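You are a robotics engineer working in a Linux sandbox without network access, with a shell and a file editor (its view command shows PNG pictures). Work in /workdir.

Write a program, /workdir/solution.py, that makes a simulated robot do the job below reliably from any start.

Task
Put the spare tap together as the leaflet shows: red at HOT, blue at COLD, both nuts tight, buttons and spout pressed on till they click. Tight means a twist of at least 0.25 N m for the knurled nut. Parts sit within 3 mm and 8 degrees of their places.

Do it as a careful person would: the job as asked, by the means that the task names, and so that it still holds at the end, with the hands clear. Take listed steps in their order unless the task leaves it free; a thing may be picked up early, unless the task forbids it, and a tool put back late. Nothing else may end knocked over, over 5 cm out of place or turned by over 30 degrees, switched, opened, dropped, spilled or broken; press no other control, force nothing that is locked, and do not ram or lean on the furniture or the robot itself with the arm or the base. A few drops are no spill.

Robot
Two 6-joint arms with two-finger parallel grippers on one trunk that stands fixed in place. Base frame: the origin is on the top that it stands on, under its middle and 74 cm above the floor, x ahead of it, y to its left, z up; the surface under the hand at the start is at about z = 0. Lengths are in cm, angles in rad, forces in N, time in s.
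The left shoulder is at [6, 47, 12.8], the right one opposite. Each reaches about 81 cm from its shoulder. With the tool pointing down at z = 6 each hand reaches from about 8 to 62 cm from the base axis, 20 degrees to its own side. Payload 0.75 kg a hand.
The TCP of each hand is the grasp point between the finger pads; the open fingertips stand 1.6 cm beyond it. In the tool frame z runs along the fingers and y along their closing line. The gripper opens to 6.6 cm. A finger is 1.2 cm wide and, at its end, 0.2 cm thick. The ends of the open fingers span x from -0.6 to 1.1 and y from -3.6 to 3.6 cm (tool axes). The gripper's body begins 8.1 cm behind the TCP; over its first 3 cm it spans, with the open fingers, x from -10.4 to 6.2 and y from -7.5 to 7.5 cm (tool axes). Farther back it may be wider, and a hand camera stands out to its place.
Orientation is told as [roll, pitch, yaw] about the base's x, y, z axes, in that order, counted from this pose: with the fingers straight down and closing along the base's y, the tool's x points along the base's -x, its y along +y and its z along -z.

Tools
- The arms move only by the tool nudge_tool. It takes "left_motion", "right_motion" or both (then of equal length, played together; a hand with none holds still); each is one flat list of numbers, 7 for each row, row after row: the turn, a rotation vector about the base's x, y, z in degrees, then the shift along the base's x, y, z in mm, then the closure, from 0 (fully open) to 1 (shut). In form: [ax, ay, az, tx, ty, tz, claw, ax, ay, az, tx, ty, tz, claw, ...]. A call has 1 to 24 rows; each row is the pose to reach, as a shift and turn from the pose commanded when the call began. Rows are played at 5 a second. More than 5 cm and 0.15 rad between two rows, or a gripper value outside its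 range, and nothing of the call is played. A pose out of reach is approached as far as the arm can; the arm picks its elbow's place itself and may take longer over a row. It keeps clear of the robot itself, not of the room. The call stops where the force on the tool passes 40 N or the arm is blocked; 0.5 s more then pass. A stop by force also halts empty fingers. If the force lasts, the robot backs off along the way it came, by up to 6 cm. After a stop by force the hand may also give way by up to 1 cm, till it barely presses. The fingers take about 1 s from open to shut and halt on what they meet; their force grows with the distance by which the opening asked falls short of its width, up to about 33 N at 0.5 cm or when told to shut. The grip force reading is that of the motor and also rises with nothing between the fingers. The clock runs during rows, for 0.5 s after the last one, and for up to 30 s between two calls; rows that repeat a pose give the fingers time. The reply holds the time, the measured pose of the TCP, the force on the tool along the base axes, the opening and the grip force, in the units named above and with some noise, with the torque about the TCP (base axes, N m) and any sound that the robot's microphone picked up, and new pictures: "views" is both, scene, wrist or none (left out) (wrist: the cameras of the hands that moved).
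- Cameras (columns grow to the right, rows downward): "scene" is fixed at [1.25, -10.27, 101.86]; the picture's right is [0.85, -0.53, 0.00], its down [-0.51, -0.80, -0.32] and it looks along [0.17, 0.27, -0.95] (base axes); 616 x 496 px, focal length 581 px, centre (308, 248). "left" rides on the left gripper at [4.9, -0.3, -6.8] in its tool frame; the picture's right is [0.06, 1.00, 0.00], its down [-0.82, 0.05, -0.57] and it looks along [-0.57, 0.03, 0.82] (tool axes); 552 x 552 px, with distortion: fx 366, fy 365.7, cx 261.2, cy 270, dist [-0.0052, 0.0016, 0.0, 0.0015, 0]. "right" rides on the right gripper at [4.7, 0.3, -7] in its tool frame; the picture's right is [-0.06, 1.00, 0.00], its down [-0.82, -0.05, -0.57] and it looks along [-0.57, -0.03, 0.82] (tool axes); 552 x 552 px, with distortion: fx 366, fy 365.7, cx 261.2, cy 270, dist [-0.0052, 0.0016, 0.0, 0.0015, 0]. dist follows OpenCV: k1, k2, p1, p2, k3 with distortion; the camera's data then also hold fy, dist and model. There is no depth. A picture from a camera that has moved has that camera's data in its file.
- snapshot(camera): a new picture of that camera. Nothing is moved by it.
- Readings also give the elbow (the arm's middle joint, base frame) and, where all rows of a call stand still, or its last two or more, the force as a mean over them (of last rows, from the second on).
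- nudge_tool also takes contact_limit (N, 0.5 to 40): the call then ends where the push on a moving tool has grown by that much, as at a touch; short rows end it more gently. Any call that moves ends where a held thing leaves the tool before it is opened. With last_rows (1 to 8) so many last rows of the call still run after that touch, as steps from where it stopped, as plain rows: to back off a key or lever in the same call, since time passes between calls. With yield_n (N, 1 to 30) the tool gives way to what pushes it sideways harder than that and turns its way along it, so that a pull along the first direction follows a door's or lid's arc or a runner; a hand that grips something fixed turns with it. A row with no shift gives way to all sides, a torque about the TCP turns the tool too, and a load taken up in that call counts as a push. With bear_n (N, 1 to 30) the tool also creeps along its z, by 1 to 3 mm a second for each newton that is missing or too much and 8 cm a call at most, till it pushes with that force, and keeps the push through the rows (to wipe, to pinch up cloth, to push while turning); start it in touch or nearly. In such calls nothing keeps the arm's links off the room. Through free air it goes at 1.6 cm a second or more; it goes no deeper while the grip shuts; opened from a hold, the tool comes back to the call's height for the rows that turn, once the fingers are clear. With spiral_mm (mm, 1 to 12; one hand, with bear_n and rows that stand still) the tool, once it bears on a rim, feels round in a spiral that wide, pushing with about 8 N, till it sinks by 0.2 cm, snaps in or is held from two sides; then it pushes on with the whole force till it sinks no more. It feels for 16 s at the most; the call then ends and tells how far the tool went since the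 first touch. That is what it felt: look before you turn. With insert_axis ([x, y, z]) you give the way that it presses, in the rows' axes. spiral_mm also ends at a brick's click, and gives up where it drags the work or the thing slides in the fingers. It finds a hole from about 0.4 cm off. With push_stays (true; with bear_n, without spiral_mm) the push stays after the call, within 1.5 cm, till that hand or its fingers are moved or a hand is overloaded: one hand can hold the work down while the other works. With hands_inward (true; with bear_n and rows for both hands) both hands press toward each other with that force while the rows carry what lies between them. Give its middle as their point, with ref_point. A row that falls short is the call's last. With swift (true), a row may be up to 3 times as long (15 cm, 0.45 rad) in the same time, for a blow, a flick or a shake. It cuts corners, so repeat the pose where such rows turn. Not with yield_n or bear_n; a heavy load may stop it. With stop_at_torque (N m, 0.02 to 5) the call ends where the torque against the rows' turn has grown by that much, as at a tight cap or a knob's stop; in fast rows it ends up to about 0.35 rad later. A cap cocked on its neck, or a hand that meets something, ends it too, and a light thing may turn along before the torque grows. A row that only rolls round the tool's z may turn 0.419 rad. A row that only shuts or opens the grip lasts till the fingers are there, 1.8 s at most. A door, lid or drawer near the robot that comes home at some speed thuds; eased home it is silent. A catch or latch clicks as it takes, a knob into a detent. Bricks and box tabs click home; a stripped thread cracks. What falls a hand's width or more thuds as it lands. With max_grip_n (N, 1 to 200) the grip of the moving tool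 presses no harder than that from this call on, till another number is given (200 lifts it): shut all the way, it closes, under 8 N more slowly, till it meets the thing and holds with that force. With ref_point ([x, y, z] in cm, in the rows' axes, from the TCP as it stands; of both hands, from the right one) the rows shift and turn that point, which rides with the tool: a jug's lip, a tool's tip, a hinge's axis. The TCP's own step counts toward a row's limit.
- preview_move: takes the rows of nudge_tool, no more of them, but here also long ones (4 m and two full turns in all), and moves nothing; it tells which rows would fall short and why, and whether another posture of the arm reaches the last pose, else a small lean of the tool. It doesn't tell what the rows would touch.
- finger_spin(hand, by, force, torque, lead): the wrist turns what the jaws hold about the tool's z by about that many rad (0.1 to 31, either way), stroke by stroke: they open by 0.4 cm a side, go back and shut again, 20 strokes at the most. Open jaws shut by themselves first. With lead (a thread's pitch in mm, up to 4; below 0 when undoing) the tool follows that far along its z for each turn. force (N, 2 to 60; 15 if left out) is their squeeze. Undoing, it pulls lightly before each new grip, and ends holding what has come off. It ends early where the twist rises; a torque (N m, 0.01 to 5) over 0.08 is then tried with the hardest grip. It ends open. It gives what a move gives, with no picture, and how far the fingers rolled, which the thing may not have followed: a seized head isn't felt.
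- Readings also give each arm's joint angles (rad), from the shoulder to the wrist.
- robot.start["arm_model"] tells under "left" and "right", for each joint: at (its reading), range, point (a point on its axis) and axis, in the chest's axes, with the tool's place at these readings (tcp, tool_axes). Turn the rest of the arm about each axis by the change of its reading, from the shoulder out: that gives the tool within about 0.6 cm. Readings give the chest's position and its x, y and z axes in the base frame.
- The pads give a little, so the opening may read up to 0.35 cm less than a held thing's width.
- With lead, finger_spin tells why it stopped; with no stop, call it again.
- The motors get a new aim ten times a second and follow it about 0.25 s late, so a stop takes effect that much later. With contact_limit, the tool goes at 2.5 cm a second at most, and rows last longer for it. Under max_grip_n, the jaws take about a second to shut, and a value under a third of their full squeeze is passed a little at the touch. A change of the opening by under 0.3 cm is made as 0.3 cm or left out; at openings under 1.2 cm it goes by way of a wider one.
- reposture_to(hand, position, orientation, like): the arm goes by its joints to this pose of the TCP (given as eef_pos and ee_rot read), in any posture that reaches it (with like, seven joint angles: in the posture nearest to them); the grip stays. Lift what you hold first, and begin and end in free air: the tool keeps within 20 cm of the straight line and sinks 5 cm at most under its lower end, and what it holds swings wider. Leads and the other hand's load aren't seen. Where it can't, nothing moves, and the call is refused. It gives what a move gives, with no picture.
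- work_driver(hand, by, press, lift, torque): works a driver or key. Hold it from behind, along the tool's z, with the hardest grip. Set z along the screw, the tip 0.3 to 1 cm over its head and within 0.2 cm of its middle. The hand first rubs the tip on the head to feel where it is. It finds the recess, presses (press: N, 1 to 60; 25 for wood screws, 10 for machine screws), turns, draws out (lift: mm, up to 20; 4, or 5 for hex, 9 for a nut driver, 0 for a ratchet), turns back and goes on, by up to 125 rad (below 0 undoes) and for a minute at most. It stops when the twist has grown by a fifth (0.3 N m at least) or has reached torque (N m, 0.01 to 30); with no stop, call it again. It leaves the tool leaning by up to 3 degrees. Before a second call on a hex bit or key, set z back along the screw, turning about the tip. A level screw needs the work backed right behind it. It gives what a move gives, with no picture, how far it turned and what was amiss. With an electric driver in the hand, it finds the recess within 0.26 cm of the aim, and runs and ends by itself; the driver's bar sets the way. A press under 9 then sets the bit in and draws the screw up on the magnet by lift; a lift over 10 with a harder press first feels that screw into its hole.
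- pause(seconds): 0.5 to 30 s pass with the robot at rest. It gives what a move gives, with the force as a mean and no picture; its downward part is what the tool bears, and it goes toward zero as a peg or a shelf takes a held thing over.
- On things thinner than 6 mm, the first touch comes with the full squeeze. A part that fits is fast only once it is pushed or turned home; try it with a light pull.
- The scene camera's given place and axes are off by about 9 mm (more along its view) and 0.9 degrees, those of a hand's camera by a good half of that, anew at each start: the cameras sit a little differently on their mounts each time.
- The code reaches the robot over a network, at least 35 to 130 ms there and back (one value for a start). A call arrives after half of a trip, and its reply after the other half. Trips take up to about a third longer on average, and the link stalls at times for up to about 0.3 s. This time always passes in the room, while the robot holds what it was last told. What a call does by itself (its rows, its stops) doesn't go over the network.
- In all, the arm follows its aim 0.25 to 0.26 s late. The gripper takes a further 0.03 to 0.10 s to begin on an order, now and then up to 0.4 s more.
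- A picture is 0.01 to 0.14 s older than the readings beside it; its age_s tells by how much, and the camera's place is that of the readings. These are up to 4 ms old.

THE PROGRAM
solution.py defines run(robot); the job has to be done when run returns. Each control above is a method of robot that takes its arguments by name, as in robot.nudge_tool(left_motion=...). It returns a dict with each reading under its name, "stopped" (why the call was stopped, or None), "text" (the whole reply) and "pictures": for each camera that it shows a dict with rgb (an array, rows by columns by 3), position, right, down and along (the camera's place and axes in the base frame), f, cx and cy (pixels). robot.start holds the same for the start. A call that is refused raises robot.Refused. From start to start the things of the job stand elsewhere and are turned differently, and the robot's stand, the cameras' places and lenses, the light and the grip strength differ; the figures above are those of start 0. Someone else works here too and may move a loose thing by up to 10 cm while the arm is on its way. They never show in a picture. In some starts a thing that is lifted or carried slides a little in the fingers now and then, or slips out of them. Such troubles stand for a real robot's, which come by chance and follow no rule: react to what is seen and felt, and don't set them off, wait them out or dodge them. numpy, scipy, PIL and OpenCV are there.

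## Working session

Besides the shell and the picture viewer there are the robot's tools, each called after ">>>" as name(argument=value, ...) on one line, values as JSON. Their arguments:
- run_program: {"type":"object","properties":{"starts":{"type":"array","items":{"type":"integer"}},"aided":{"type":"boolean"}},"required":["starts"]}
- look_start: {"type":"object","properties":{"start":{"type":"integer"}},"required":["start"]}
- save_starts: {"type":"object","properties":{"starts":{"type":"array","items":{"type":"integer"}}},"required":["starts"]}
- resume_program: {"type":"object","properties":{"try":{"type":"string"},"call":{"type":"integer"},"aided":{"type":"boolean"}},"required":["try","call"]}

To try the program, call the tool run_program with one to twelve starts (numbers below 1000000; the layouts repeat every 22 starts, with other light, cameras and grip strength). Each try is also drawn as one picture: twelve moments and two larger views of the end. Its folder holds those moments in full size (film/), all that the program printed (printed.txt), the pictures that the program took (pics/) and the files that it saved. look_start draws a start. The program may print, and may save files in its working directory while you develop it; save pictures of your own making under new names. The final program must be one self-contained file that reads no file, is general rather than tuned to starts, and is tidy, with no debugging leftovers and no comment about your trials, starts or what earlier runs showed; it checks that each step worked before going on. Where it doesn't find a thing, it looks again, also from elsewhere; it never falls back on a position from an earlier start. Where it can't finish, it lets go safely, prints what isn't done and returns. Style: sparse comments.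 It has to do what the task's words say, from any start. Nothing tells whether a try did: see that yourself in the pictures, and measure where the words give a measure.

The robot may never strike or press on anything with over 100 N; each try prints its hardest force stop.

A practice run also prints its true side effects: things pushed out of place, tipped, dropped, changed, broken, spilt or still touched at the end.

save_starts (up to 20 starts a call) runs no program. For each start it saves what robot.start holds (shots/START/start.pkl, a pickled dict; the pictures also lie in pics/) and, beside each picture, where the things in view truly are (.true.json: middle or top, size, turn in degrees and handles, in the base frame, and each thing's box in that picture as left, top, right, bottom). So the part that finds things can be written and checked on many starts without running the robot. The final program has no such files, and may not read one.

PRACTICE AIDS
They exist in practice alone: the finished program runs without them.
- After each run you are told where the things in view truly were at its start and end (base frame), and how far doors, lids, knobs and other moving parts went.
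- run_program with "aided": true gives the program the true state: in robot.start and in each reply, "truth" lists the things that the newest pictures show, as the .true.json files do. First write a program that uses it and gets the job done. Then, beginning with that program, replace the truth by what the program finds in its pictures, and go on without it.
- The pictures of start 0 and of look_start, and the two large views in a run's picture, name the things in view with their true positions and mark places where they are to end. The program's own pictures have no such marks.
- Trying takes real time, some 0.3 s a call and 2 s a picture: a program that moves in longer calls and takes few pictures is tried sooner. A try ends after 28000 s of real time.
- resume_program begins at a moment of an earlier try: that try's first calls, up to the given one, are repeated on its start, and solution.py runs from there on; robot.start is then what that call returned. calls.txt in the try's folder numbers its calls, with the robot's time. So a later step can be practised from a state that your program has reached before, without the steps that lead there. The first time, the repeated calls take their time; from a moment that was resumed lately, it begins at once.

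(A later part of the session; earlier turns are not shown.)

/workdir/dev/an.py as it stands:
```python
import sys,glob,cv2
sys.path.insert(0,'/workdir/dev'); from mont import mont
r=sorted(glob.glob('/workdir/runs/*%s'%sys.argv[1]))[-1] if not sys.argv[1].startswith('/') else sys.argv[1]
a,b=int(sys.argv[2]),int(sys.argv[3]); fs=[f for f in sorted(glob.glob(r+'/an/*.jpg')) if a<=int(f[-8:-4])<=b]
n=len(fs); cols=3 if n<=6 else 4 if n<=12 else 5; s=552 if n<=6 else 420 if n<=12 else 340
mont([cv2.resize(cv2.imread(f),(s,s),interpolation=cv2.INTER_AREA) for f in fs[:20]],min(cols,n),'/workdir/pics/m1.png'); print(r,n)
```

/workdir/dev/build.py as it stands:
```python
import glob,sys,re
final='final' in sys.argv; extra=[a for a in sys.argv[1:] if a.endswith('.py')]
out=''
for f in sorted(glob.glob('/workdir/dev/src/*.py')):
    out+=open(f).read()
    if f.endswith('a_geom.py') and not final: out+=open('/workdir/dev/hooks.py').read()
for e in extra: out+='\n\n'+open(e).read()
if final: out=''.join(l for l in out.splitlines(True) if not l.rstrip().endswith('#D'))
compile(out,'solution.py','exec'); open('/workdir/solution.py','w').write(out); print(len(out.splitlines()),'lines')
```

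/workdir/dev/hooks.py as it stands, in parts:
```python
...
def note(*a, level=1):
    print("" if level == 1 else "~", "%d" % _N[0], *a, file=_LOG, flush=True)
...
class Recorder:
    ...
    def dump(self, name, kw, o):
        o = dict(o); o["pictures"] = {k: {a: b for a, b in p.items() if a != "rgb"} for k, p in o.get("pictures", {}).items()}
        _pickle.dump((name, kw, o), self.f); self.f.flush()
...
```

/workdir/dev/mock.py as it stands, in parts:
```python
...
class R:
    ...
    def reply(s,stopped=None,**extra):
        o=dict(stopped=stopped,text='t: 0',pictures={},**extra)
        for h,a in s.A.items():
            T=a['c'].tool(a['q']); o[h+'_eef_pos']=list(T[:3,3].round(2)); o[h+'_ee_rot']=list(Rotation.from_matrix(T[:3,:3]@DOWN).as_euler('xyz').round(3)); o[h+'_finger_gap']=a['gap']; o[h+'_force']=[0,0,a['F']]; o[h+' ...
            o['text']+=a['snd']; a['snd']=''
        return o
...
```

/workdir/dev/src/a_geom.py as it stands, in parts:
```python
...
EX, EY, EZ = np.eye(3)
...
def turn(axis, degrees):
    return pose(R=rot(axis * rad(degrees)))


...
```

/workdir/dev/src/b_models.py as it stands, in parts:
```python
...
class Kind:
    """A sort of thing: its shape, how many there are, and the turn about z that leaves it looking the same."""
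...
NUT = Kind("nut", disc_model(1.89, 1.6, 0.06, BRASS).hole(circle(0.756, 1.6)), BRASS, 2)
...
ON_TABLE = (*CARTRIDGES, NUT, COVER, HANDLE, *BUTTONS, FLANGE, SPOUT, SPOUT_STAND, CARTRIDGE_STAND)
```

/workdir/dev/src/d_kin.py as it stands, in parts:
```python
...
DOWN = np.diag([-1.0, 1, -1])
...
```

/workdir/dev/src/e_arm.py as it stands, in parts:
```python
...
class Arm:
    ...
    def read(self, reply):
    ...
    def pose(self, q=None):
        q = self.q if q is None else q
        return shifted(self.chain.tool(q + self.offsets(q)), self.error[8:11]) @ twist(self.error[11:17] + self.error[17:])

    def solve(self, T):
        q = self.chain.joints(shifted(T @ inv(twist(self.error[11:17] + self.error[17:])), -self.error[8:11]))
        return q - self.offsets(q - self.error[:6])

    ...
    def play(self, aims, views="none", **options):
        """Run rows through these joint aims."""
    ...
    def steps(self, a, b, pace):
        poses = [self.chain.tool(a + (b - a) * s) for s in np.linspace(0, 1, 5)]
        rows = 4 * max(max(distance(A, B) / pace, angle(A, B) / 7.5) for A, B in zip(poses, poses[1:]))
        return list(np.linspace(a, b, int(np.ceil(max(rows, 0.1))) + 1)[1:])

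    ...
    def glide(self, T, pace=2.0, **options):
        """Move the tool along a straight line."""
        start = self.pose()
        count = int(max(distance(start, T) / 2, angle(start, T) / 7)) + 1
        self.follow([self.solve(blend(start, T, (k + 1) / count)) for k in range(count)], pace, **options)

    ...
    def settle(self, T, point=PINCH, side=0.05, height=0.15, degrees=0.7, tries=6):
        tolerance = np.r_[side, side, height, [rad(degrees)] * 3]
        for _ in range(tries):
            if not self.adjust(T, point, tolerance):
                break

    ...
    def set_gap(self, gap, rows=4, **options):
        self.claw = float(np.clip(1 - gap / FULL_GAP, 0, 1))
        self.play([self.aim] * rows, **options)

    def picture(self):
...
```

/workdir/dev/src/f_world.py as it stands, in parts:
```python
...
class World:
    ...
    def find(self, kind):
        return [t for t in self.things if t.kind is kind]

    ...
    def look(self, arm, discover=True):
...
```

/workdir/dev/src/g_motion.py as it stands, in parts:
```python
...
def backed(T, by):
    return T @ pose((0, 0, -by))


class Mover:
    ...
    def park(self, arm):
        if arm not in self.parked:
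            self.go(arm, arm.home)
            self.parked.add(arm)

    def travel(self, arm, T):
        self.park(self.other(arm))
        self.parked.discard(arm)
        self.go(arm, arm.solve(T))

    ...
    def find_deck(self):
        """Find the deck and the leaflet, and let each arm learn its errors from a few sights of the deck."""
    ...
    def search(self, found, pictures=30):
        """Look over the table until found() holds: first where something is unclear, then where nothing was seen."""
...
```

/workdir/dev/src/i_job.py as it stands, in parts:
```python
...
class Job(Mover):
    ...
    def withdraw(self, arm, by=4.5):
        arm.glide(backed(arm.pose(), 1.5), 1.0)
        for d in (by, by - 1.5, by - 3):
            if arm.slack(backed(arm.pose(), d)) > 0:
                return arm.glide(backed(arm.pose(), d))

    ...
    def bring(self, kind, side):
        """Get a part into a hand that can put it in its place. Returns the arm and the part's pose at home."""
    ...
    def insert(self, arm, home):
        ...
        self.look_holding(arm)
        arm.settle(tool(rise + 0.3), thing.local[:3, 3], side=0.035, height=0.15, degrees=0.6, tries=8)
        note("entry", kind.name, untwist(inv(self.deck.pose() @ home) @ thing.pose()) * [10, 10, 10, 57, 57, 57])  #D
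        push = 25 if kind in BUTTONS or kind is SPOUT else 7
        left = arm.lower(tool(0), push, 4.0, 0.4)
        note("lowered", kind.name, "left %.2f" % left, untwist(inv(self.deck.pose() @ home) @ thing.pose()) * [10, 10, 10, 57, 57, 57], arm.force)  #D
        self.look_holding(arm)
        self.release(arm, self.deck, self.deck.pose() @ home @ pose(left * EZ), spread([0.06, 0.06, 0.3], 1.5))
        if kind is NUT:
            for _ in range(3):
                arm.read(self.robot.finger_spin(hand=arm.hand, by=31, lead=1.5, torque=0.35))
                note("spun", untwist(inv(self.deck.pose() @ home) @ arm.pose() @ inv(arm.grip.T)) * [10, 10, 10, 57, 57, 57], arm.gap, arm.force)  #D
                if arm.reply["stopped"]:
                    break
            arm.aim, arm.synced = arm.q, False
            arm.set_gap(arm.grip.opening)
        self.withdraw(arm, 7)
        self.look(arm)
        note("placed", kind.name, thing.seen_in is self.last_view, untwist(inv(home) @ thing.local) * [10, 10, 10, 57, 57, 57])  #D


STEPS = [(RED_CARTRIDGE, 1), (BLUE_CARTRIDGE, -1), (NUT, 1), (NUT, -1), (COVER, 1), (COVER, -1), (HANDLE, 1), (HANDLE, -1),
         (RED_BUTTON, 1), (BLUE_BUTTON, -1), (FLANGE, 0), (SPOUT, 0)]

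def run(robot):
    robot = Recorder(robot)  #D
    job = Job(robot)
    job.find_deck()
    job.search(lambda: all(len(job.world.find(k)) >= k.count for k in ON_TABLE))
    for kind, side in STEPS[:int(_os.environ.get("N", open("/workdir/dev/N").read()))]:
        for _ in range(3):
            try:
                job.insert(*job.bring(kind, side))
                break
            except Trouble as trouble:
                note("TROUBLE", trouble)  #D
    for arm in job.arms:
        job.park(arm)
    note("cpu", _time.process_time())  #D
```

View /workdir/pics/m1.png

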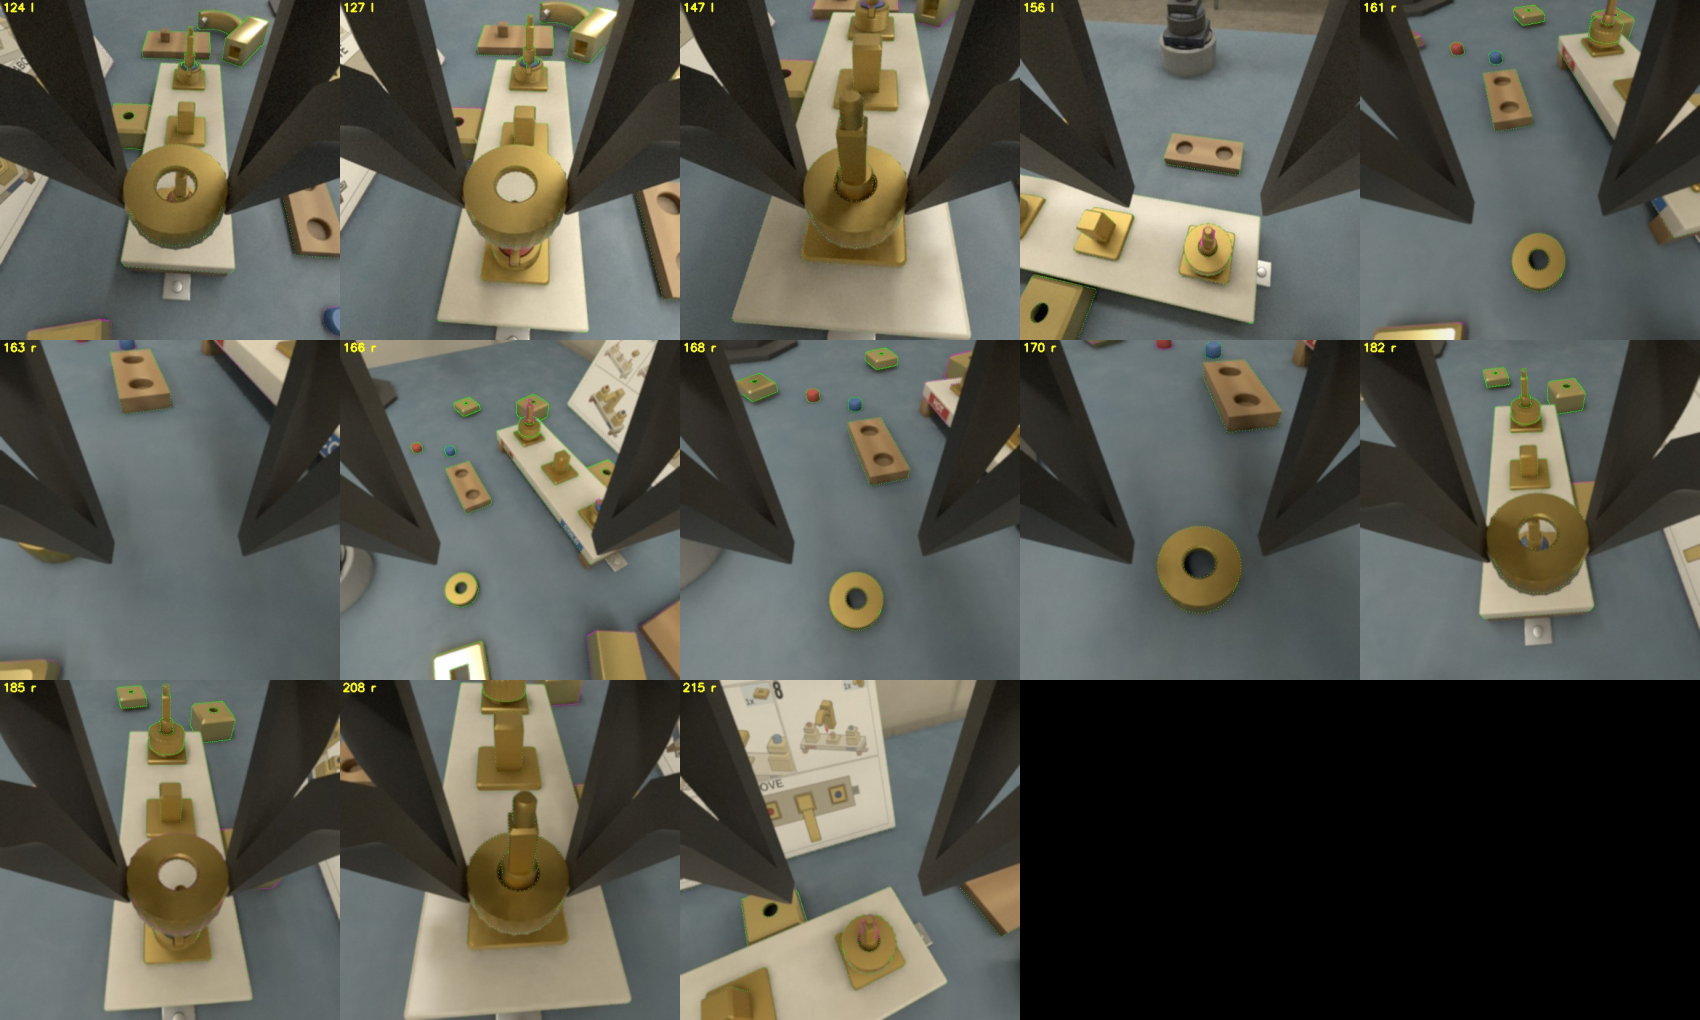

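```bash
cd /workdir && python - <<'E'
import json
L=json.load(open('dev/layouts.json'))
print(type(L), list(L)[:3] if isinstance(L,dict) else L[0][:2])
for k in range(22):
    l=L[str(k)] if isinstance(L,dict) else L[k]
    if k==0: print(l)
E
sed -n 1,200p dev/mock.py; cat shots/4/pics/*scene.true.json | head -c 900; head -5 runs/013_start4/calls.txt | cut -c1-200
```

```text
<class 'dict'> ['0', '1', '2']
[{'name': 'red cartridge', 'centre': [14.1, 32.8, 3.2], 'yaw': 42.0, 'tilt': 0}, {'name': 'valve cover', 'centre': [43.0, 20.9, 1.7], 'yaw': -93.0, 'tilt': 0}, {'name': 'square handle', 'centre': [16.1, 22.0, 1.1], 'yaw': 5.0, 'tilt': 0}, {'name': 'blue cartridge', 'centre': [42.9, 29.1, 3.2], 'yaw': -32.0, 'tilt': 0}, {'name': 'valve cover', 'centre': [51.2, 46.7, 1.7], 'yaw': -111.0, 'tilt': 0}, {'name': 'square handle', 'centre': [34.9, 36.5, 1.1], 'yaw': 139.0, 'tilt': 0}, {'name': 'spout flange', 'centre': [16.3, -5.7, 0.7], 'yaw': 72.0, 'tilt': 0}, {'name': 'knurled nut', 'centre': [13.0, 2.6, 0.8], 'yaw': 42.0, 'tilt': 0}, {'name': 'red button', 'centre': [37.5, 26.3, 0.6], 'yaw': 93.0, 'tilt': 0}, {'name': 'knurled nut', 'centre': [26.0, -9.1, 0.8], 'yaw': 59.0, 'tilt': 0}, {'name': 'blue button', 'centre': [22.5, 32.9, 0.6], 'yaw': 128.0, 'tilt': 0}, {'name': 'tap spout', 'centre': [38.2, -7.7, 4.3], 'yaw': 172.0, 'tilt': 16}, {'name': 'cartridge stand', 'centre': [21.5, 12.0, 0.7], 'yaw': -90.0, 'tilt': 0}, {'name': 'leaflet', 'centre': [59.6, 13.2, 13.3], 'yaw': -93.0, 'tilt': 0}, {'name': 'spout stand', 'centre': [37.7, -22.0, 1.7], 'yaw': -90.0, 'tilt': 0}]
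# crude stand-in for the robot, only to catch logic errors before a real try
import sys,os,json,pickle,runpy,time
lay=int(sys.argv[1]); d=f'/tmp/mock{lay}'; os.system(f'rm -rf {d}'); os.makedirs(d); os.chdir(d)
S=runpy.run_path('/workdir/solution.py'); globals().update({k:v for k,v in S.items() if not k.startswith('__')})
L=json.load(open('/workdir/dev/layouts.json'))[str(lay)]; rng=np.random.default_rng(lay)
KN={'red cartridge':RED_CARTRIDGE,'blue cartridge':BLUE_CARTRIDGE,'valve cover':COVER,'square handle':HANDLE,'knurled nut':NUT,'red button':RED_BUTTON,'blue button':BLUE_BUTTON,'spout flange':FLANGE,'tap spout':SPOUT,'cartridge stand':CARTRIDGE_STAND,'spout stand':SPOUT_STAND,'leaflet':LEAFLET}
B=[]; dk=(35,-10)
for t in L:
    k=KN[t['name']]; x,y,z=t['centre']
    if k is CARTRIDGE_STAND: dk=(x+13.5,y-7)
    if k is SPOUT:
        R=turn(EZ,t['yaw']+90)@(turn(EX,-90 if t['yaw']>0 else 90) if t['tilt']>45 else turn(EY,-t['tilt'])); T=pose((x,y,z))@R@pose(-k.model.centre)
    else: T=standing(x,y,t['yaw']+(90 if k is LEAFLET else 0))
    B.append([k,T])
B.append([DECK,standing(*dk)])
COL={BRASS:(170,140,70),WHITE:(200,195,185),RED:(170,50,50),BLUE:(40,80,160),WOOD:(165,120,85),DARK:(45,43,40),HOLE:(60,50,30)}
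class R:
    class Refused(Exception): pass
    def __init__(s):
        s.st=pickle.load(open(f'/workdir/shots/{lay}/start.pkl','rb')); s.A={}
        for h in('left','right'):
            c=Chain(s.st,h); T=pose(s.st[h+'_eef_pos'],Rotation.from_euler('xyz',s.st[h+'_ee_rot']).as_matrix()@DOWN); p=s.st['pictures'][h]
            s.A[h]=dict(c=c,q=c.joints(T),cmd=T,gap=6.6,off=rng.normal(0,[.01,.015,.015,.03,.03,.03]),M=inv(T)@View(p,(0,0)).told,held=None,F=0,dM=pose(rng.normal(0,.25,3)),snd='',turns=0)
        s.start=s.st
    def true(s,a): return a['c'].tool(a['q']+a['off'])
    def reply(s,stopped=None,**extra):
        o=dict(stopped=stopped,text='t: 0',pictures={},**extra)
        for h,a in s.A.items():
            T=a['c'].tool(a['q']); o[h+'_eef_pos']=list(T[:3,3].round(2)); o[h+'_ee_rot']=list(Rotation.from_matrix(T[:3,:3]@DOWN).as_euler('xyz').round(3)); o[h+'_finger_gap']=a['gap']; o[h+'_force']=[0,0,a['F']]; o[h+'_moment']=[0,0,0]; o[h+'_joint angles']=[0]*7; o[h+'_finger_force']=0
            o['text']+=a['snd']; a['snd']=''
        return o
    def floor(s,b):
        k,T=b; p=T[:3,3]-[*dk,0]
        if abs(p[0])<1 and min(abs(p[1]-y) for y in(-10,0,10))<1 and k in S.get('LEVEL',{}): return S['LEVEL'][k]+(1.2 if k is NUT else 0)-T[2,3]
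        return -apply(T,k.model.corners)[:,2].min()
    def drive(s,a,T,claw):
        aim=a['c'].joints(T); assert (aim>a['c'].low-.02).all() and (aim<a['c'].high+.02).all(),aim
        hi=np.array([4,40,13,4,6,7])*1e-3; lo=np.array([-4,0,0,-5,-8,-6])*1e-3; q=np.clip(a['q'],aim+lo,aim+hi); a['q']=q+(q!=a['q'])*rng.normal(0,.0007,6); a['cmd']=T; a['F']=0
        if a['held']:
            b,rel=a['held']; b[1]=s.true(a)@rel; up=s.floor(b)
            if up>0: a['q']=a['c'].joints(shifted(a['c'].tool(a['q']),up*EZ)); b[1]=s.true(a)@rel; a['F']=up*12; a['snd']='\nsound: a click'
        if claw is None: return
        want=6.6*(1-claw)
        if a['held'] and want>a['gap']: b=a['held'][0]; b[1]=shifted(b[1],s.floor(b)*EZ); a['held']=None
        if not a['held']:
            W=s.true(a); line=apply(W,PINCH+np.linspace(-a['gap']/2,a['gap']/2,67)[:,None]*EY)
            for b in B:
                ins=b[0].model.clearance(apply(inv(b[1]),line))<0
                if b[0].loose and ins.any() and np.ptp(np.flatnonzero(ins))*a['gap']/66>want: a['gap']=np.ptp(np.flatnonzero(ins))*a['gap']/66; a['held']=(b,inv(W)@b[1]); break
            else: a['gap']=want
    def nudge_tool(s,left_motion=None,right_motion=None,**kw):
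        for h,m in(('left',left_motion),('right',right_motion)):
            if m:
                a=s.A[h]; C=P=a['cmd']; m=np.reshape(m,(-1,7)); assert len(m)<=24
                for r in m:
                    T=pose(C[:3,3]+r[3:6]/10,rot(rad(r[:3]))@C[:3,:3]); assert distance(T,P)<5 and angle(T,P)<8.59,(distance(T,P),angle(T,P)); P=T; s.drive(a,T,r[6])
        return s.snapshot('left' if left_motion else 'right') if kw.get('views')=='wrist' else s.reply()
    def reposture_to(s,hand,position,orientation,like=None):
        s.drive(s.A[hand],pose(position,Rotation.from_euler('xyz',orientation).as_matrix()@DOWN),None); return s.reply()
    def pause(s,seconds): return s.reply()
    def finger_spin(s,hand,**kw): return s.reply('the twist rose',strokes=3)
    def snapshot(s,camera):
        a=s.A[camera]; p=dict(s.st['pictures'][camera]); told=a['c'].tool(a['q'])@a['M']
        p.update(position=told[:3,3],right=told[:3,0],down=told[:3,1],along=told[:3,2]); v=View(p,(0,0)); base=inv(s.true(a)@a['dM']@a['M'])
        im=np.zeros((1104,1104,3),'uint8'); im[:]=(85,102,115); items=[]
        for k,T in B:
            for pc in k.model.pieces:
                m=Model(); m.pieces=[pc]; items.append((apply(T,pc[5])[:,2].max()-30*(k is LEAFLET),m,base@T))
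            m=Model(); m.holes=k.model.holes; items.append((apply(T,k.model.corners)[:,2].max()+.001,m,base@T))
        items.append((99,finger_model(a['gap']),base@s.true(a)))
        for z,m,T in sorted(items,key=lambda i:i[0]):
            for poly,mat in v.outlines(m,T):
                if not m.holes or T[2,3]>3: cv2.fillConvexPoly(im,np.round((poly*2+.5-.5*unit(poly-poly.mean(0)))*8).astype('i4'),tuple(float(c*(.85+.15*(z%1))) for c in COL[mat]),shift=3)
        p['rgb']=cv2.resize(im,(552,552),interpolation=cv2.INTER_AREA); o=s.reply(); o['pictures']={camera:p}; return o
t=time.time(); S['run'](R()); print('mock',lay,'%.0f s'%(time.time()-t))
{"time_s": 0.0, "things": [{"name": "red cartridge", "centre": [27.6, 3.3, 3.2], "size": [2.9, 2.1, 6.3], "yaw": -70.0, "tilt": 0, "foot_top_z": [0.0, 6.3], "box": [267, 205, 281, 222]}, {"name": "valve cover", "centre": [42.4, -3.1, 1.7], "size": [5.2, 5.2, 3.3], "yaw": -90.0, "tilt": 0, "foot_top_z": [0.0, 3.3], "box": [310, 151, 338, 177]}, {"name": "square handle", "centre": [29.7, 29.6, 1.1], "size": [4.4, 4.4, 2.1], "yaw": 101.0, "tilt": 0, "foot_top_z": [0.0, 2.1], "box": [156, 160, 180, 182]}, {"name": "blue cartridge", "centre": [19.6, -7.1, 3.2], "size": [2.9, 2.1, 6.3], "yaw": -122.0, "tilt": 0, "foot_top_z": [0.0, 6.3], "box": [301, 255, 311, 270]}, {"name": "valve cover", "centre": [42.3, 21.4, 1.7], "size": [5.2, 5.2, 3.3], "yaw": -168.0, "tilt": 0, "foot_top_z": [0.0, 3.3], "box": [209, 131, 234, 150]}, {"name": "square handle", "centre": [8.2, 24.4, 1.1], "size": [4.4, 4.1 1.3 s reposture_to
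2 3.5 s nudge_tool
3 4.4 s reposture_to
4 6.4 s nudge_tool
5 7.2 s nudge_tool
```

```bash
cd /workdir && python - <<'E'
import json
L=json.load(open('dev/layouts.json'))
for k in range(22):
    l={t['name']:t for t in L[str(k)]}
    c=l.get('cartridge stand'); s=l['tap spout']; st=l['spout stand']
    print(k,'deck',c and (c['centre'][0]+13.5,c['centre'][1]-7),'spout',s['centre'],s['yaw'],s['tilt'],'stand',st['centre'][:2],'leaf',l['leaflet']['centre'][:2])
E
cat >> dev/hooks.py <<'E'
class _P(_pickle.Pickler):
    def persistent_id(self, o):
        if isinstance(o, Recorder): return ("robot",)
        if isinstance(o, Kind): return ("kind", o.name)
        if isinstance(o, Model): return ("model", next(k.name for k in _kinds() if k.model is o))
        if isinstance(o, View) and o is not self.keep: return ("none",)
class _U(_pickle.Unpickler):
    def persistent_load(self, p):
        if p[0] == "robot": return self.robot
        if p[0] == "none": return None
        k = next(k for k in _kinds() if k.name == p[1]); return k if p[0] == "kind" else k.model
    def find_class(self, m, n):
        return globals()[n] if n in globals() and not m.startswith(("numpy", "builtins", "scipy", "copyreg")) else super().find_class(m, n)
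def _kinds(): return [v for v in globals().values() if isinstance(v, Kind)]
def checkpoint(job, tag):
    import sys, types
    name = Kind.__module__
    if name not in sys.modules or not hasattr(sys.modules[name], "Kind"):
        sys.modules.setdefault(name, types.ModuleType(name)).__dict__.update({k: v for k, v in globals().items() if isinstance(v, type)})
    replies = [a.reply for a in job.arms]; view = job.last_view
    for a in job.arms: a.reply = {k: v for k, v in a.reply.items() if k != "pictures"}
    import copy
    job.last_view = copy.copy(view); job.last_view.rgb = job.last_view.maps = job.last_view.looks = job.last_view.yellow = job.last_view.red = job.last_view.light = None
    _os.makedirs("ck", exist_ok=True)
    with open("ck/%d.pkl" % _N[0], "wb") as f:
        p = _P(f); p.keep = job.last_view; p.dump((job, tag, _N[0]))
    job.last_view = view
    for a, r in zip(job.arms, replies): a.reply = r
    note("CHECKPOINT", tag)
def restore(robot):
    if robot.start["t"] < 1: return None, None
    with open(open("/workdir/dev/CK").read().strip(), "rb") as f:
        u = _U(f); u.robot = robot; job, tag, _N[0] = u.load()
    return job, tag
def truth(reply, *names):
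    return [(t["name"], t["centre"], t["yaw"], t["tilt"]) for t in reply.get("truth", []) if any(n in t["name"] for n in names)]
E
```

```text
0 deck (35.0, 5.0) spout [38.2, -7.7, 4.3] 172.0 16 stand [37.7, -22.0] leaf [59.6, 13.2]
1 deck (40.0, 0.0) spout [51.1, -27.2, 3.0] -135.0 102 stand [42.9, -32.5] leaf [65.6, 5.6]
2 deck None spout [30.7, -45.8, 2.6] -102.0 89 stand [35.5, -37.4] leaf [58.6, -17.1]
3 deck (40.0, 0.0) spout [23.8, -34.7, 2.1] 72.0 89 stand [28.5, -26.3] leaf [65.5, 2.1]
4 deck (35.0, 0.0) spout [29.1, -29.0, 2.1] 59.0 89 stand [37.7, -27.0] leaf [60.0, -0.5]
5 deck (35.0, 5.0) spout [27.8, -34.7, 2.1] 91.0 89 stand [37.7, -22.0] leaf [60.4, 6.0]
6 deck (30.0, 10.0) spout [25.6, -21.8, 2.1] 83.0 89 stand [32.8, -17.0] leaf [55.3, 10.4]
7 deck (30.0, 0.0) spout [27.6, -35.9, 2.8] -78.0 89 stand [28.7, -29.0] leaf [54.1, 1.1]
8 deck (35.0, -10.0) spout [38.7, -41.0, 3.1] -168.0 89 stand [46.0, -42.5] leaf [58.5, -3.4]
9 deck (40.0, 10.0) spout [45.0, -12.3, 2.6] 20.0 89 stand [42.7, -17.0] leaf [65.4, 21.2]
10 deck (30.0, -5.0) spout [28.3, -42.2, 2.1] 102.0 89 stand [28.9, -33.8] leaf [55.7, -0.7]
11 deck (35.0, -5.0) spout [32.7, -39.9, 2.1] 126.0 89 stand [32.4, -33.5] leaf [59.2, 5.4]
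12 deck (40.0, 10.0) spout [41.5, -26.5, 2.7] -127.0 89 stand [48.4, -20.9] leaf [65.5, 16.2]
13 deck (35.0, 5.0) spout [40.4, -31.8, 2.1] -159.0 89 stand [37.8, -21.7] leaf [60.6, 10.0]
14 deck (35.0, 5.0) spout [30.1, -8.5, 2.1] 93.0 89 stand [37.7, -22.0] leaf [56.5, 15.1]
15 deck (40.0, 5.0) spout [47.1, -23.2, 6.5] -119.0 4 stand [49.7, -24.8] leaf [64.6, 5.4]
16 deck (40.0, -5.0) spout [43.8, -28.1, 2.8] 58.0 89 stand [42.8, -32.0] leaf [64.5, -6.9]
17 deck (35.0, -5.0) spout [23.6, -34.7, 2.1] 15.0 89 stand [33.8, -35.4] leaf [61.5, -8.6]
18 deck (35.0, -5.0) spout [43.2, -40.2, 2.1] 101.0 89 stand [45.8, -33.4] leaf [59.5, 6.2]
19 deck (40.0, 5.0) spout [31.6, -32.7, 2.1] 128.0 89 stand [27.6, -25.8] leaf [63.7, -0.6]
20 deck (40.0, 10.0) spout [36.3, -22.6, 2.1] 116.0 89 stand [42.8, -17.0] leaf [65.4, 10.6]
21 deck (30.0, 0.0) spout [38.3, -36.1, 2.7] -62.0 84 stand [31.3, -31.7] leaf [54.2, 7.0]
```

```bash
cd /workdir && python - <<'E'
s=open('dev/src/i_job.py').read()
a=s.index("        if kind is NUT:\n"); b=s.index("        self.withdraw(arm, 7)")
s=s[:a]+s[b:]
a=s.index("def run(robot):")
s=s[:a]+'''def run(robot):
    robot = Recorder(robot)  #D
    job, first = restore(robot)  #D
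    if job is None:  #D
        job, first = Job(robot), 0
        job.find_deck()
        job.search(lambda: all(len(job.world.find(k)) >= k.count for k in ON_TABLE))
    for n, (kind, side) in list(enumerate(STEPS))[first:int(_os.environ.get("N", open("/workdir/dev/N").read()))]:
        checkpoint(job, n)  #D
        for _ in range(3):
            try:
                job.insert(*job.bring(kind, side))
                break
            except Trouble as trouble:
                note("TROUBLE", trouble)  #D
    checkpoint(job, n + 1)  #D
    for arm in job.arms:
        job.park(arm)
    note("cpu", _time.process_time())  #D
'''
open('dev/src/i_job.py','w').write(s)
E
cat > dev/x_nut.py <<'E'
def xnut(job, arm, nut, grip_n=8):
    h = arm.hand
    def rep(tag, pic=False):
        if pic: arm.picture()
        r = arm.reply
        note(tag, "q6 %.3f lag %.3f" % (arm.q[5], arm.q[5] - arm.aim[5]), (arm.pose()[:3, 3] - job.deck.pose()[:3, 3]), "F", arm.force, "M", r[h + "_moment"], "gap", arm.gap, r[h + "_finger_force"], [t for t in truth(r, "nut") if t[1][2] > 3] if pic else "")
    base = job.deck.pose() @ pose((0, 10 * arm.chain.side, 0))
    def tool(z):
        Ts = [base @ pose((0, 0, z + 0.8)) @ turn(EZ, y) @ pose(R=DOWN) @ pose((0, 0, -1.25)) for y in range(0, 360, 5)]
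        return min((T for T in Ts if arm.solve(T)[5] > arm.chain.low[5] + 0.15), key=lambda T: arm.solve(T)[5])
    note("limits", arm.chain.low, arm.chain.high)
    z = 5.5
    job.travel(arm, backed(tool(z), 5))
    job.look(arm)
    arm.glide(backed(tool(z), 0.5))
    for stroke in range(7):
        arm.settle(tool(z), np.array([0, 0, 1.25]), side=0.06, height=0.08, degrees=1.0, tries=4)
        rep("settled", True)
        arm.set_gap(0, rows=9, max_grip_n=grip_n)
        rep("shut")
        tight = False
        for k in range(4):
            q = arm.aim + [0, 0, 0, 0, 0, 1.4]
            arm.play(arm.steps(arm.aim, q, 2) + [q])
            rep("turn", True)
            if abs(arm.reply[h + "_moment"][2]) > 0.13:
                tight = True
                break
        if tight:
            arm.set_gap(0, rows=5, max_grip_n=200)
            for k in range(25):
                q = arm.aim + [0, 0, 0, 0, 0, 0.015]
                arm.play([q, q])
                rep("final", k % 3 == 0)
                if abs(arm.reply[h + "_moment"][2]) > 0.5: break
            rep("end", True)
        arm.set_gap(5.4, rows=5)
        rep("open", True)
        if tight: break
        q = arm.aim.copy(); q[5] = arm.solve(tool(z))[5]
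        arm.play(arm.steps(arm.aim, q, 2) + [q]); arm.way[5] = -1
        z = [t for t in truth(arm.reply, "nut") if t[1][2] > 3][-1][1][2] - 0.8 if truth(arm.reply, "nut") else z - 0.1
    job.withdraw(arm, 7)
    job.look(arm)

_run = run
def run(robot):
    _park = Job.park
    _ins = Job.insert
    def ins(self, arm, home):
        thing = arm.held
        _ins(self, arm, home)
        if thing.kind is NUT:
            checkpoint(self, 3)
            xnut(self, arm, thing)
    Job.insert = ins
    _run(robot)
E
echo 3 > dev/N; python dev/build.py dev/x_nut.py
```

```text
1777 lines
```

>>> run_program(starts=[4], aided=true)

```text
start 4: the program ran to its end; ended at 522 s after 303 calls; force stops 1, the hardest at 45 N; side effects: none; picture: runs/014_start4/film.png
truly, at the start (base frame, cm): red cartridge middle [27.6, 3.3, 3.2], turned -70.0 degrees; valve cover middle [42.4, -3.1, 1.7], turned -90.0 degrees; square handle middle [29.7, 29.6, 1.1], turned 101.0 degrees; blue cartridge middle [19.6, -7.1, 3.2], turned -122.0 degrees; valve cover middle [42.3, 21.4, 1.7], turned -168.0 degrees; square handle middle [8.2, 24.4, 1.1], turned 29.0 degrees; spout flange middle [11.7, -17.9, 0.7], turned 169.0 degrees; knurled nut middle [11.3, -3.3, 0.8], turned 15.0 degrees; red button middle [16.1, 21.2, 0.6], turned -54.0 degrees; knurled nut middle [20.5, -13.3, 0.8], turned -173.0 degrees; blue button middle [21.6, 17.3, 0.6], turned 47.0 degrees; tap spout middle [29.1, -29.0, 2.1], turned 59.0 degrees; cartridge stand middle [21.5, 7.0, 0.7], turned -90.0 degrees; spout stand middle [37.7, -27.0, 1.7], turned -90.0 degrees; leaflet middle [60.0, -0.5, 13.3], turned -94.0 degrees
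truly, at the end (base frame, cm): red cartridge middle [35.0, 10.0, 7.6], turned -90.0 degrees; valve cover middle [42.4, -3.1, 1.7], turned -90.0 degrees; square handle middle [29.7, 29.6, 1.1], turned 101.0 degrees; blue cartridge middle [35.0, -10.0, 7.7], turned -89.0 degrees; valve cover middle [42.3, 21.4, 1.7], turned -168.0 degrees; square handle middle [8.2, 24.4, 1.1], turned 29.0 degrees; spout flange middle [11.7, -17.9, 0.7], turned 169.0 degrees; knurled nut middle [35.3, 10.0, 7.4], turned 67.0 degrees; red button middle [16.1, 21.2, 0.6], turned -54.0 degrees; knurled nut middle [35.0, 10.0, 5.8], turned 174.0 degrees; blue button middle [21.6, 17.3, 0.6], turned 47.0 degrees; tap spout middle [29.1, -29.0, 2.1], turned 59.0 degrees; spout stand middle [37.7, -27.0, 1.7], turned -90.0 degrees
```

```bash
cd /workdir; grep -v '^~' runs/014*/log.txt | awk '$1>=100' | cut -c1-250
```

```text
 101   no fit nut vis 1.00 bare 1.00 q 0.00 n 0 d 11
 101 remove nut [11.22 -3.28  0.8 ]
 101 TROUBLE the nut is not where it was
 101 plan nut [ 20.55 -13.2    0.8 ] 88 108 cost 2.9 ('left', -16, array([34.85, 10.2 ,  4.98]), True)
 103 remove flange [ 11.69 -17.88   0.66]
 103 new handle [ 11.83 -16.83   1.05] yaw 79 tilt 0 q 0.62
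 111 pick nut left [-1.62  0.59  0.48 -0.31 -0.38  0.14] [-1.1  4.3  1.1]
 112 gap 3.94 27.0
 116 held True [-0.25  4.61 -2.15  0.04 -0.72  0.07] 3.94
 119 held True [-0.36  4.26 -2.4   0.09 -0.82 -0.01] 3.94
 127 entry nut [ 1.21  1.18 61.28  0.08 -0.25 -0.11]
 141 lowered nut left 0.59 [-0.82  0.73  5.88  0.06  0.08 -0.06] [-1.7  2.9 13.1]
 142 held True [-0.04  4.73 -2.35 -0.57 -0.43  0.  ] 3.93
 147 placed nut True [ 0.1   0.63  6.06 -1.09  0.41  0.12]
 147 CHECKPOINT 3
 147 limits [-3.05 -1.82  0.03 -3.05 -1.83 -3.05] [3.05 1.22 3.11 3.05 2.2  3.05]
 154 settled q6 -2.867 lag 0.004 [-0.07  9.94  7.44] F [-0.87  1.1   1.44] M [0.14, 0.06, -0.02] gap 5.43 0.0 [('knurled nut', [35.0, 10.0, 6.2], -172.0, 0)]
 155 shut q6 -2.870 lag 0.000 [-0.04  9.84  7.35] F [-1.01  1.45  1.46] M [-0.1, 0.07, 0.01] gap 3.94 6.3 
 157 turn q6 -1.478 lag -0.007 [-0.47  9.74  7.26] F [-5.82  4.61  5.44] M [0.11, 0.06, 0.05] gap 3.92 5.6 [('knurled nut', [35.0, 10.0, 6.2], 117.0, 0)]
 159 turn q6 -0.073 lag -0.003 [-0.13 10.07  7.18] F [-5.49  6.82  1.53] M [-0.01, -0.03, 0.01] gap 3.94 5.9 [('knurled nut', [35.0, 10.0, 6.2], 30.0, 0)]
 161 turn q6 1.325 lag -0.004 [-0.02 10.05  7.13] F [-1.96  2.73  4.39] M [0.11, 0.11, 0.03] gap 3.94 6.0 [('knurled nut', [35.0, 10.0, 6.1], -50.0, 0)]
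 163 turn q6 2.723 lag -0.006 [0.01 9.93 7.15] F [ 0.38 -0.02  5.19] M [0.13, 0.13, 0.07] gap 3.94 6.2 [('knurled nut', [35.0, 10.0, 6.1], -130.0, 0)]
 165 open q6 2.725 lag -0.004 [0.01 9.93 7.12] F [-0.34  0.17  0.8 ] M [0.03, 0.06, 0.07] gap 5.44 0.0 [('knurled nut', [35.0, 10.0, 6.1], -130.0, 0)]
 172 settled q6 -2.864 lag 0.003 [0.02 9.93 7.33] F [-1.9   2.45  0.39] M [0.03, -0.04, -0.01] gap 5.44 0.1 [('knurled nut', [35.0, 10.0, 6.1], -130.0, 0)]
 173 shut q6 -2.862 lag 0.005 [-0.06  9.88  7.3 ] F [-2.39  2.11  0.88] M [-0.07, -0.17, 0.01] gap 3.98 7.0 
 175 turn q6 -1.477 lag -0.010 [-0.14  9.91  7.29] F [-4.14  4.    3.89] M [-0.1, -0.06, 0.08] gap 3.96 7.5 [('knurled nut', [35.0, 10.0, 6.1], 153.0, 0)]
 177 turn q6 -0.078 lag -0.011 [-0.07 10.    7.24] F [-4.27  5.34  1.1 ] M [-0.22, -0.03, 0.03] gap 3.96 7.1 [('knurled nut', [35.0, 10.0, 6.1], 74.0, 0)]
 179 turn q6 1.328 lag -0.005 [-0.06 10.    7.24] F [-2.71  2.82  4.98] M [0.04, 0.06, 0.03] gap 3.96 6.9 [('knurled nut', [35.0, 10.0, 6.0], -5.0, 0)]
 181 turn q6 2.724 lag -0.010 [-0.05  9.92  7.18] F [ 0.34 -1.44  6.53] M [0.14, 0.16, 0.03] gap 3.96 6.6 [('knurled nut', [35.0, 10.0, 6.0], -85.0, 0)]
 183 open q6 2.730 lag -0.003 [-0.02  9.93  7.14] F [ 0.19 -0.78  1.18] M [0.06, 0.11, 0.0] gap 5.35 0.2 [('knurled nut', [35.0, 10.0, 6.0], -85.0, 0)]
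 190 settled q6 -2.869 lag -0.005 [0.01 9.91 7.16] F [-2.02  2.67  0.83] M [0.14, 0.06, -0.01] gap 5.35 0.0 [('knurled nut', [35.0, 10.0, 6.0], -85.0, 0)]
 191 shut q6 -2.863 lag 0.000 [0.   9.78 7.1 ] F [-2.5   2.9   0.45] M [-0.06, -0.23, -0.02] gap 3.94 7.0 
 193 turn q6 -1.470 lag -0.007 [-0.36  9.78  7.04] F [-5.72  5.11  4.07] M [0.0, -0.01, 0.07] gap 3.96 7.5 [('knurled nut', [35.0, 10.0, 6.0], -160.0, 0)]
 195 turn q6 -0.068 lag -0.005 [-0.09 10.    6.96] F [-2.68  3.1   5.17] M [0.18, 0.15, 0.09] gap 3.94 7.2 [('knurled nut', [35.0, 10.0, 5.9], 120.0, 0)]
 197 turn q6 1.332 lag -0.005 [-0.06  9.95  6.86] F [-0.64  1.3   6.34] M [0.15, 0.11, 0.09] gap 3.96 7.7 [('knurled nut', [35.0, 10.0, 5.9], 41.0, 0)]
 199 turn q6 2.733 lag -0.004 [-0.07  9.94  6.85] F [-1.04  1.54  6.06] M [0.14, 0.19, 0.05] gap 3.94 7.8 [('knurled nut', [35.0, 10.0, 5.9], -40.0, 0)]
 201 open q6 2.739 lag 0.002 [0.02 9.78 6.81] F [-0.82  1.08  0.3 ] M [-0.02, -0.05, 0.01] gap 5.44 0.0 [('knurled nut', [35.0, 10.0, 5.9], -40.0, 0)]
 207 settled q6 -2.867 lag 0.006 [0.02 9.92 7.24] F [-3.4   4.23 -1.43] M [-0.17, -0.09, 0.0] gap 5.44 0.0 [('knurled nut', [35.0, 10.0, 5.9], -40.0, 0)]
 208 shut q6 -2.867 lag 0.006 [-0.02  9.86  7.25] F [-1.05  0.52  0.96] M [0.07, 0.16, 0.03] gap 3.98 7.7 
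 210 turn q6 -1.476 lag -0.003 [-0.16  9.9   7.28] F [-5.9   5.05  1.06] M [-0.05, -0.07, 0.06] gap 3.98 7.3 [('knurled nut', [35.0, 10.0, 5.8], -117.0, 0)]
 212 turn q6 -0.082 lag -0.008 [0.   9.9  7.33] F [-3.76  3.57  0.  ] M [0.0, 0.02, 0.06] gap 4.0 8.5 [('knurled nut', [35.0, 10.0, 5.8], 177.0, 0)]
 214 turn q6 1.318 lag -0.009 [-0.25  9.69  7.4 ] F [-5.43  3.68  1.3 ] M [0.01, -0.01, 0.11] gap 3.98 7.3 [('knurled nut', [35.0, 10.0, 5.8], 177.0, 0)]
 216 turn q6 2.719 lag -0.007 [0.27 9.75 7.34] F [ 1.18 -1.2  -0.07] M [-0.13, 0.02, 0.11] gap 3.96 6.6 [('knurled nut', [35.0, 10.0, 5.8], 175.0, 0)]
 218 open q6 2.720 lag -0.007 [0.26 9.76 7.33] F [ 0.24 -0.1  -0.1 ] M [-0.13, -0.02, 0.01] gap 5.35 0.1 [('knurled nut', [35.0, 10.0, 5.8], 175.0, 0)]
 224 settled q6 -2.855 lag 0.004 [-0.09 10.02  7.11] F [ 3.54 -5.17 -0.13] M [0.09, 0.09, 0.04] gap 5.35 0.1 [('knurled nut', [35.0, 10.0, 5.8], 175.0, 0)]
 225 shut q6 -2.856 lag 0.004 [-0.08 10.    7.12] F [ 3.85 -5.57 -0.09] M [0.12, 0.19, -0.01] gap 4.0 7.5 
 227 turn q6 -1.467 lag -0.007 [ 0.08 10.1   7.2 ] F [ 4.26 -6.12  0.14] M [0.18, 0.04, 0.09] gap 3.96 6.6 [('knurled nut', [35.0, 10.0, 5.8], 175.0, 0)]
 229 turn q6 -0.068 lag -0.008 [-0.08 10.    7.31] F [-0.86  0.3   0.04] M [-0.15, -0.12, 0.01] gap 4.0 7.6 [('knurled nut', [35.0, 10.0, 5.8], 175.0, 0)]
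 231 turn q6 1.328 lag -0.012 [ 0.17 10.32  7.35] F [ 3.36 -2.67 -1.7 ] M [0.16, 0.09, 0.12] gap 3.94 5.7 [('knurled nut', [35.0, 10.0, 5.8], 174.0, 0)]
 232 TEXT nudge_tool ['stopped in row 12 (left hand): the force on the tool passed its limit at 45 N (the readings are from after the stop); the commanded pose is now the measured one']
 232 left STOP 0]]
stops so far: 1, the hardest at 45 N
stopped in row 12 (left hand): the force on the tool passed its limit at 45 N (the readings are from after the stop); the commanded pose is now the measured one
 232 TROUBLE the arm was stopped
 236   no fit handle vis 1.00 bare 0.00 q 0.28 n 10 d 36
 236 new nut [16.35 -5.96  0.8 ] yaw -2 tilt 0 q 0.90
 236 remove handle [ 11.84 -16.81   1.05]
 236 new flange [ 11.71 -17.87   0.65] yaw 79 tilt 0 q 0.70
 236 plan nut [16.35 -5.96  0.8 ] 119 108 cost 0.5 ('left', 0, array([34.85, 10.22,  4.98]), True)
 248 pick nut left [-0.42  0.19  1.93  0.51  0.21 -0.15] [-0.6 -3.1  1.1]
 249 gap 3.98 6.7
 253 held True [ 0.01 -0.1   2.21  0.01 -0.58  0.13] 3.98
 256 held True [ 0.06  0.09  2.37  0.05 -0.9   0.17] 3.98
 257 entry nut [ 0.12  0.26 60.54  0.17 -0.75 -0.09]
 268 lowered nut left 1.52 [ 0.84  0.09 15.16  0.05 -0.07  0.03] [ 1.5 -2.8  7.5]
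 269 held True [ 0.08  0.47  3.21 -0.44 -1.67  0.19] 3.98
 274 placed nut True [ 0.62  0.27 17.41 -2.02  0.39  0.07]
 274 CHECKPOINT 3
 274 limits [-3.05 -1.82  0.03 -3.05 -1.83 -3.05] [3.05 1.22 3.11 3.05 2.2  3.05]
 283 settled q6 -2.864 lag 0.002 [0.   9.92 7.58] F [-2.28  3.75  0.05] M [0.11, 0.09, 0.01] gap 5.38 0.0 [('knurled nut', [35.1, 10.1, 7.4], 46.0, 0), ('knurled nut', [35.0, 10.0, 5.8], 174.0, 0)]
 284 shut q6 -2.864 lag 0.002 [0.02 9.74 7.62] F [-2.31  3.    1.48] M [-0.08, 0.06, 0.03] gap 3.99 8.0 
 286 turn q6 -1.481 lag -0.015 [-1.28  9.04  7.58] F [-13.49   5.08  -0.3 ] M [-0.17, -0.03, 0.2] gap 3.34 5.3 [('knurled nut', [35.1, 9.8, 7.4], 19.0, 0), ('knurled nut', [35.0, 10.0, 5.8], 174.0, 0)]
 289 final q6 -1.463 lag -0.012 [-1.39  9.15  7.53] F [-12.42   2.37   9.97] M [0.45, 0.31, 0.15] gap 2.98 27.0 [('knurled nut', [35.3, 10.0, 7.4], 17.0, 0), ('knurled nut', [35.0, 10.0, 5.8], 174.0, 0)]
 290 final q6 -1.458 lag -0.022 [-1.4   9.15  7.53] F [-13.8   3.    9.9] M [0.41, 0.2, 0.23] gap 2.97 27.2 
 291 final q6 -1.443 lag -0.022 [-1.42  9.14  7.53] F [-14.    3.9   9.8] M [0.27, 0.14, 0.24] gap 2.95 26.9 
 293 final q6 -1.420 lag -0.014 [-1.52  9.13  7.52] F [-17.07   7.04   9.62] M [0.08, -0.15, 0.1] gap 2.85 26.4 [('knurled nut', [35.3, 10.0, 7.4], 18.0, 0), ('knurled nut', [35.0, 10.0, 5.8], 174.0, 0)]
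 294 final q6 -1.409 lag -0.018 [-1.55  9.15  7.51] F [-17.9   8.3   6.7] M [0.09, -0.08, 0.19] gap 2.81 26.9 
 295 final q6 -1.399 lag -0.023 [-1.56  9.15  7.51] F [-18.5   7.6   9.2] M [0.1, -0.06, 0.22] gap 2.79 26.8 
 297 final q6 -1.385 lag -0.024 [-1.59  9.15  7.51] F [-17.09   7.33   7.86] M [0.18, -0.02, 0.3] gap 2.77 26.7 [('knurled nut', [35.3, 10.0, 7.4], 19.0, 0), ('knurled nut', [35.0, 10.0, 5.8], 174.0, 0)]
 298 final q6 -1.373 lag -0.027 [-1.6   9.14  7.52] F [-18.6   8.9   9.4] M [0.1, -0.14, 0.33] gap 2.76 27.1 
 299 final q6 -1.351 lag -0.020 [-1.93  9.07  7.51] F [-23.4  10.1   9.2] M [-0.06, -0.31, 0.33] gap 2.02 27.1 
 301 TEXT nudge_tool ['stopped in row 1 (left hand): the held thing left the tool; the commanded pose is now the measured one']
 301 left STOP 0]]
stops so far: 1, the hardest at 45 N
stopped in row 1 (left hand): the held thing left the tool; the commanded pose is now the measured one
 301 TROUBLE the arm was stopped
 301 CHECKPOINT 3
 303 cpu 17.731078398
```

```bash
cd /workdir && python dev/an.py 013_start4 400 444; grep '^~' runs/013_start4/log.txt | awk '$2>=429 && $2<=438' | cut -c1-200 | grep -i -E 'spout|try' | head -30
```

```text
/workdir/runs/013_start4 10
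~ 431   saw spout q 0.63 n 73 chi 27 d 19 [-0.3   0.36  0.05  1.74  0.16  0.58]
~ 431   saw spout stand q 0.98 n 57 chi 1 d 23 [ 0.32 -0.42 -0.48 -0.05  0.02  0.11]
~ 431     try spout gain 59.4 q 0.23 vis 0.81 bare 0.00
~ 431     try spout gain 86.4 q 0.60 vis 0.60 bare 0.02
~ 431     try spout gain 57.2 q 0.50 vis 0.64 bare 0.00
~ 431     try spout gain 31.6 q 0.43 vis 0.50 bare 0.53
~ 431   saw spout q 0.50 n 36 chi 0 d 15 [-1.92  0.75 -1.58  0.7  -2.08 -0.04]
~ 431     try spout gain 22.7 q 0.20 vis 0.32 bare 0.02
~ 431     try spout gain 21.8 q 0.14 vis 0.16 bare 0.00
~ 431     try spout gain 19.6 q 0.06 vis 0.38 bare 0.03
~ 431     try spout gain 19.2 q 0.05 vis 0.17 bare 0.00
~ 433   no fit spout vis 0.14 bare 0.00 q 0.49 n 8 d 13
~ 436   saw spout q 0.67 n 58 chi 2 d 18 [-0.27 -0.98  0.23 -0.65 -0.13 -0.02]
~ 436   saw spout stand q 0.96 n 37 chi 2 d 21 [ 0.64 -0.32  0.   -0.01  0.    0.08]
~ 436     try spout gain 56.6 q 0.58 vis 0.76 bare 0.11
~ 436     try spout gain 44.4 q 0.23 vis 0.46 bare 0.10
~ 436     try spout gain 26.6 q 0.13 vis 0.43 bare 0.11
~ 436     try spout gain 4.9 q 0.12 vis 0.53 bare 0.25
```

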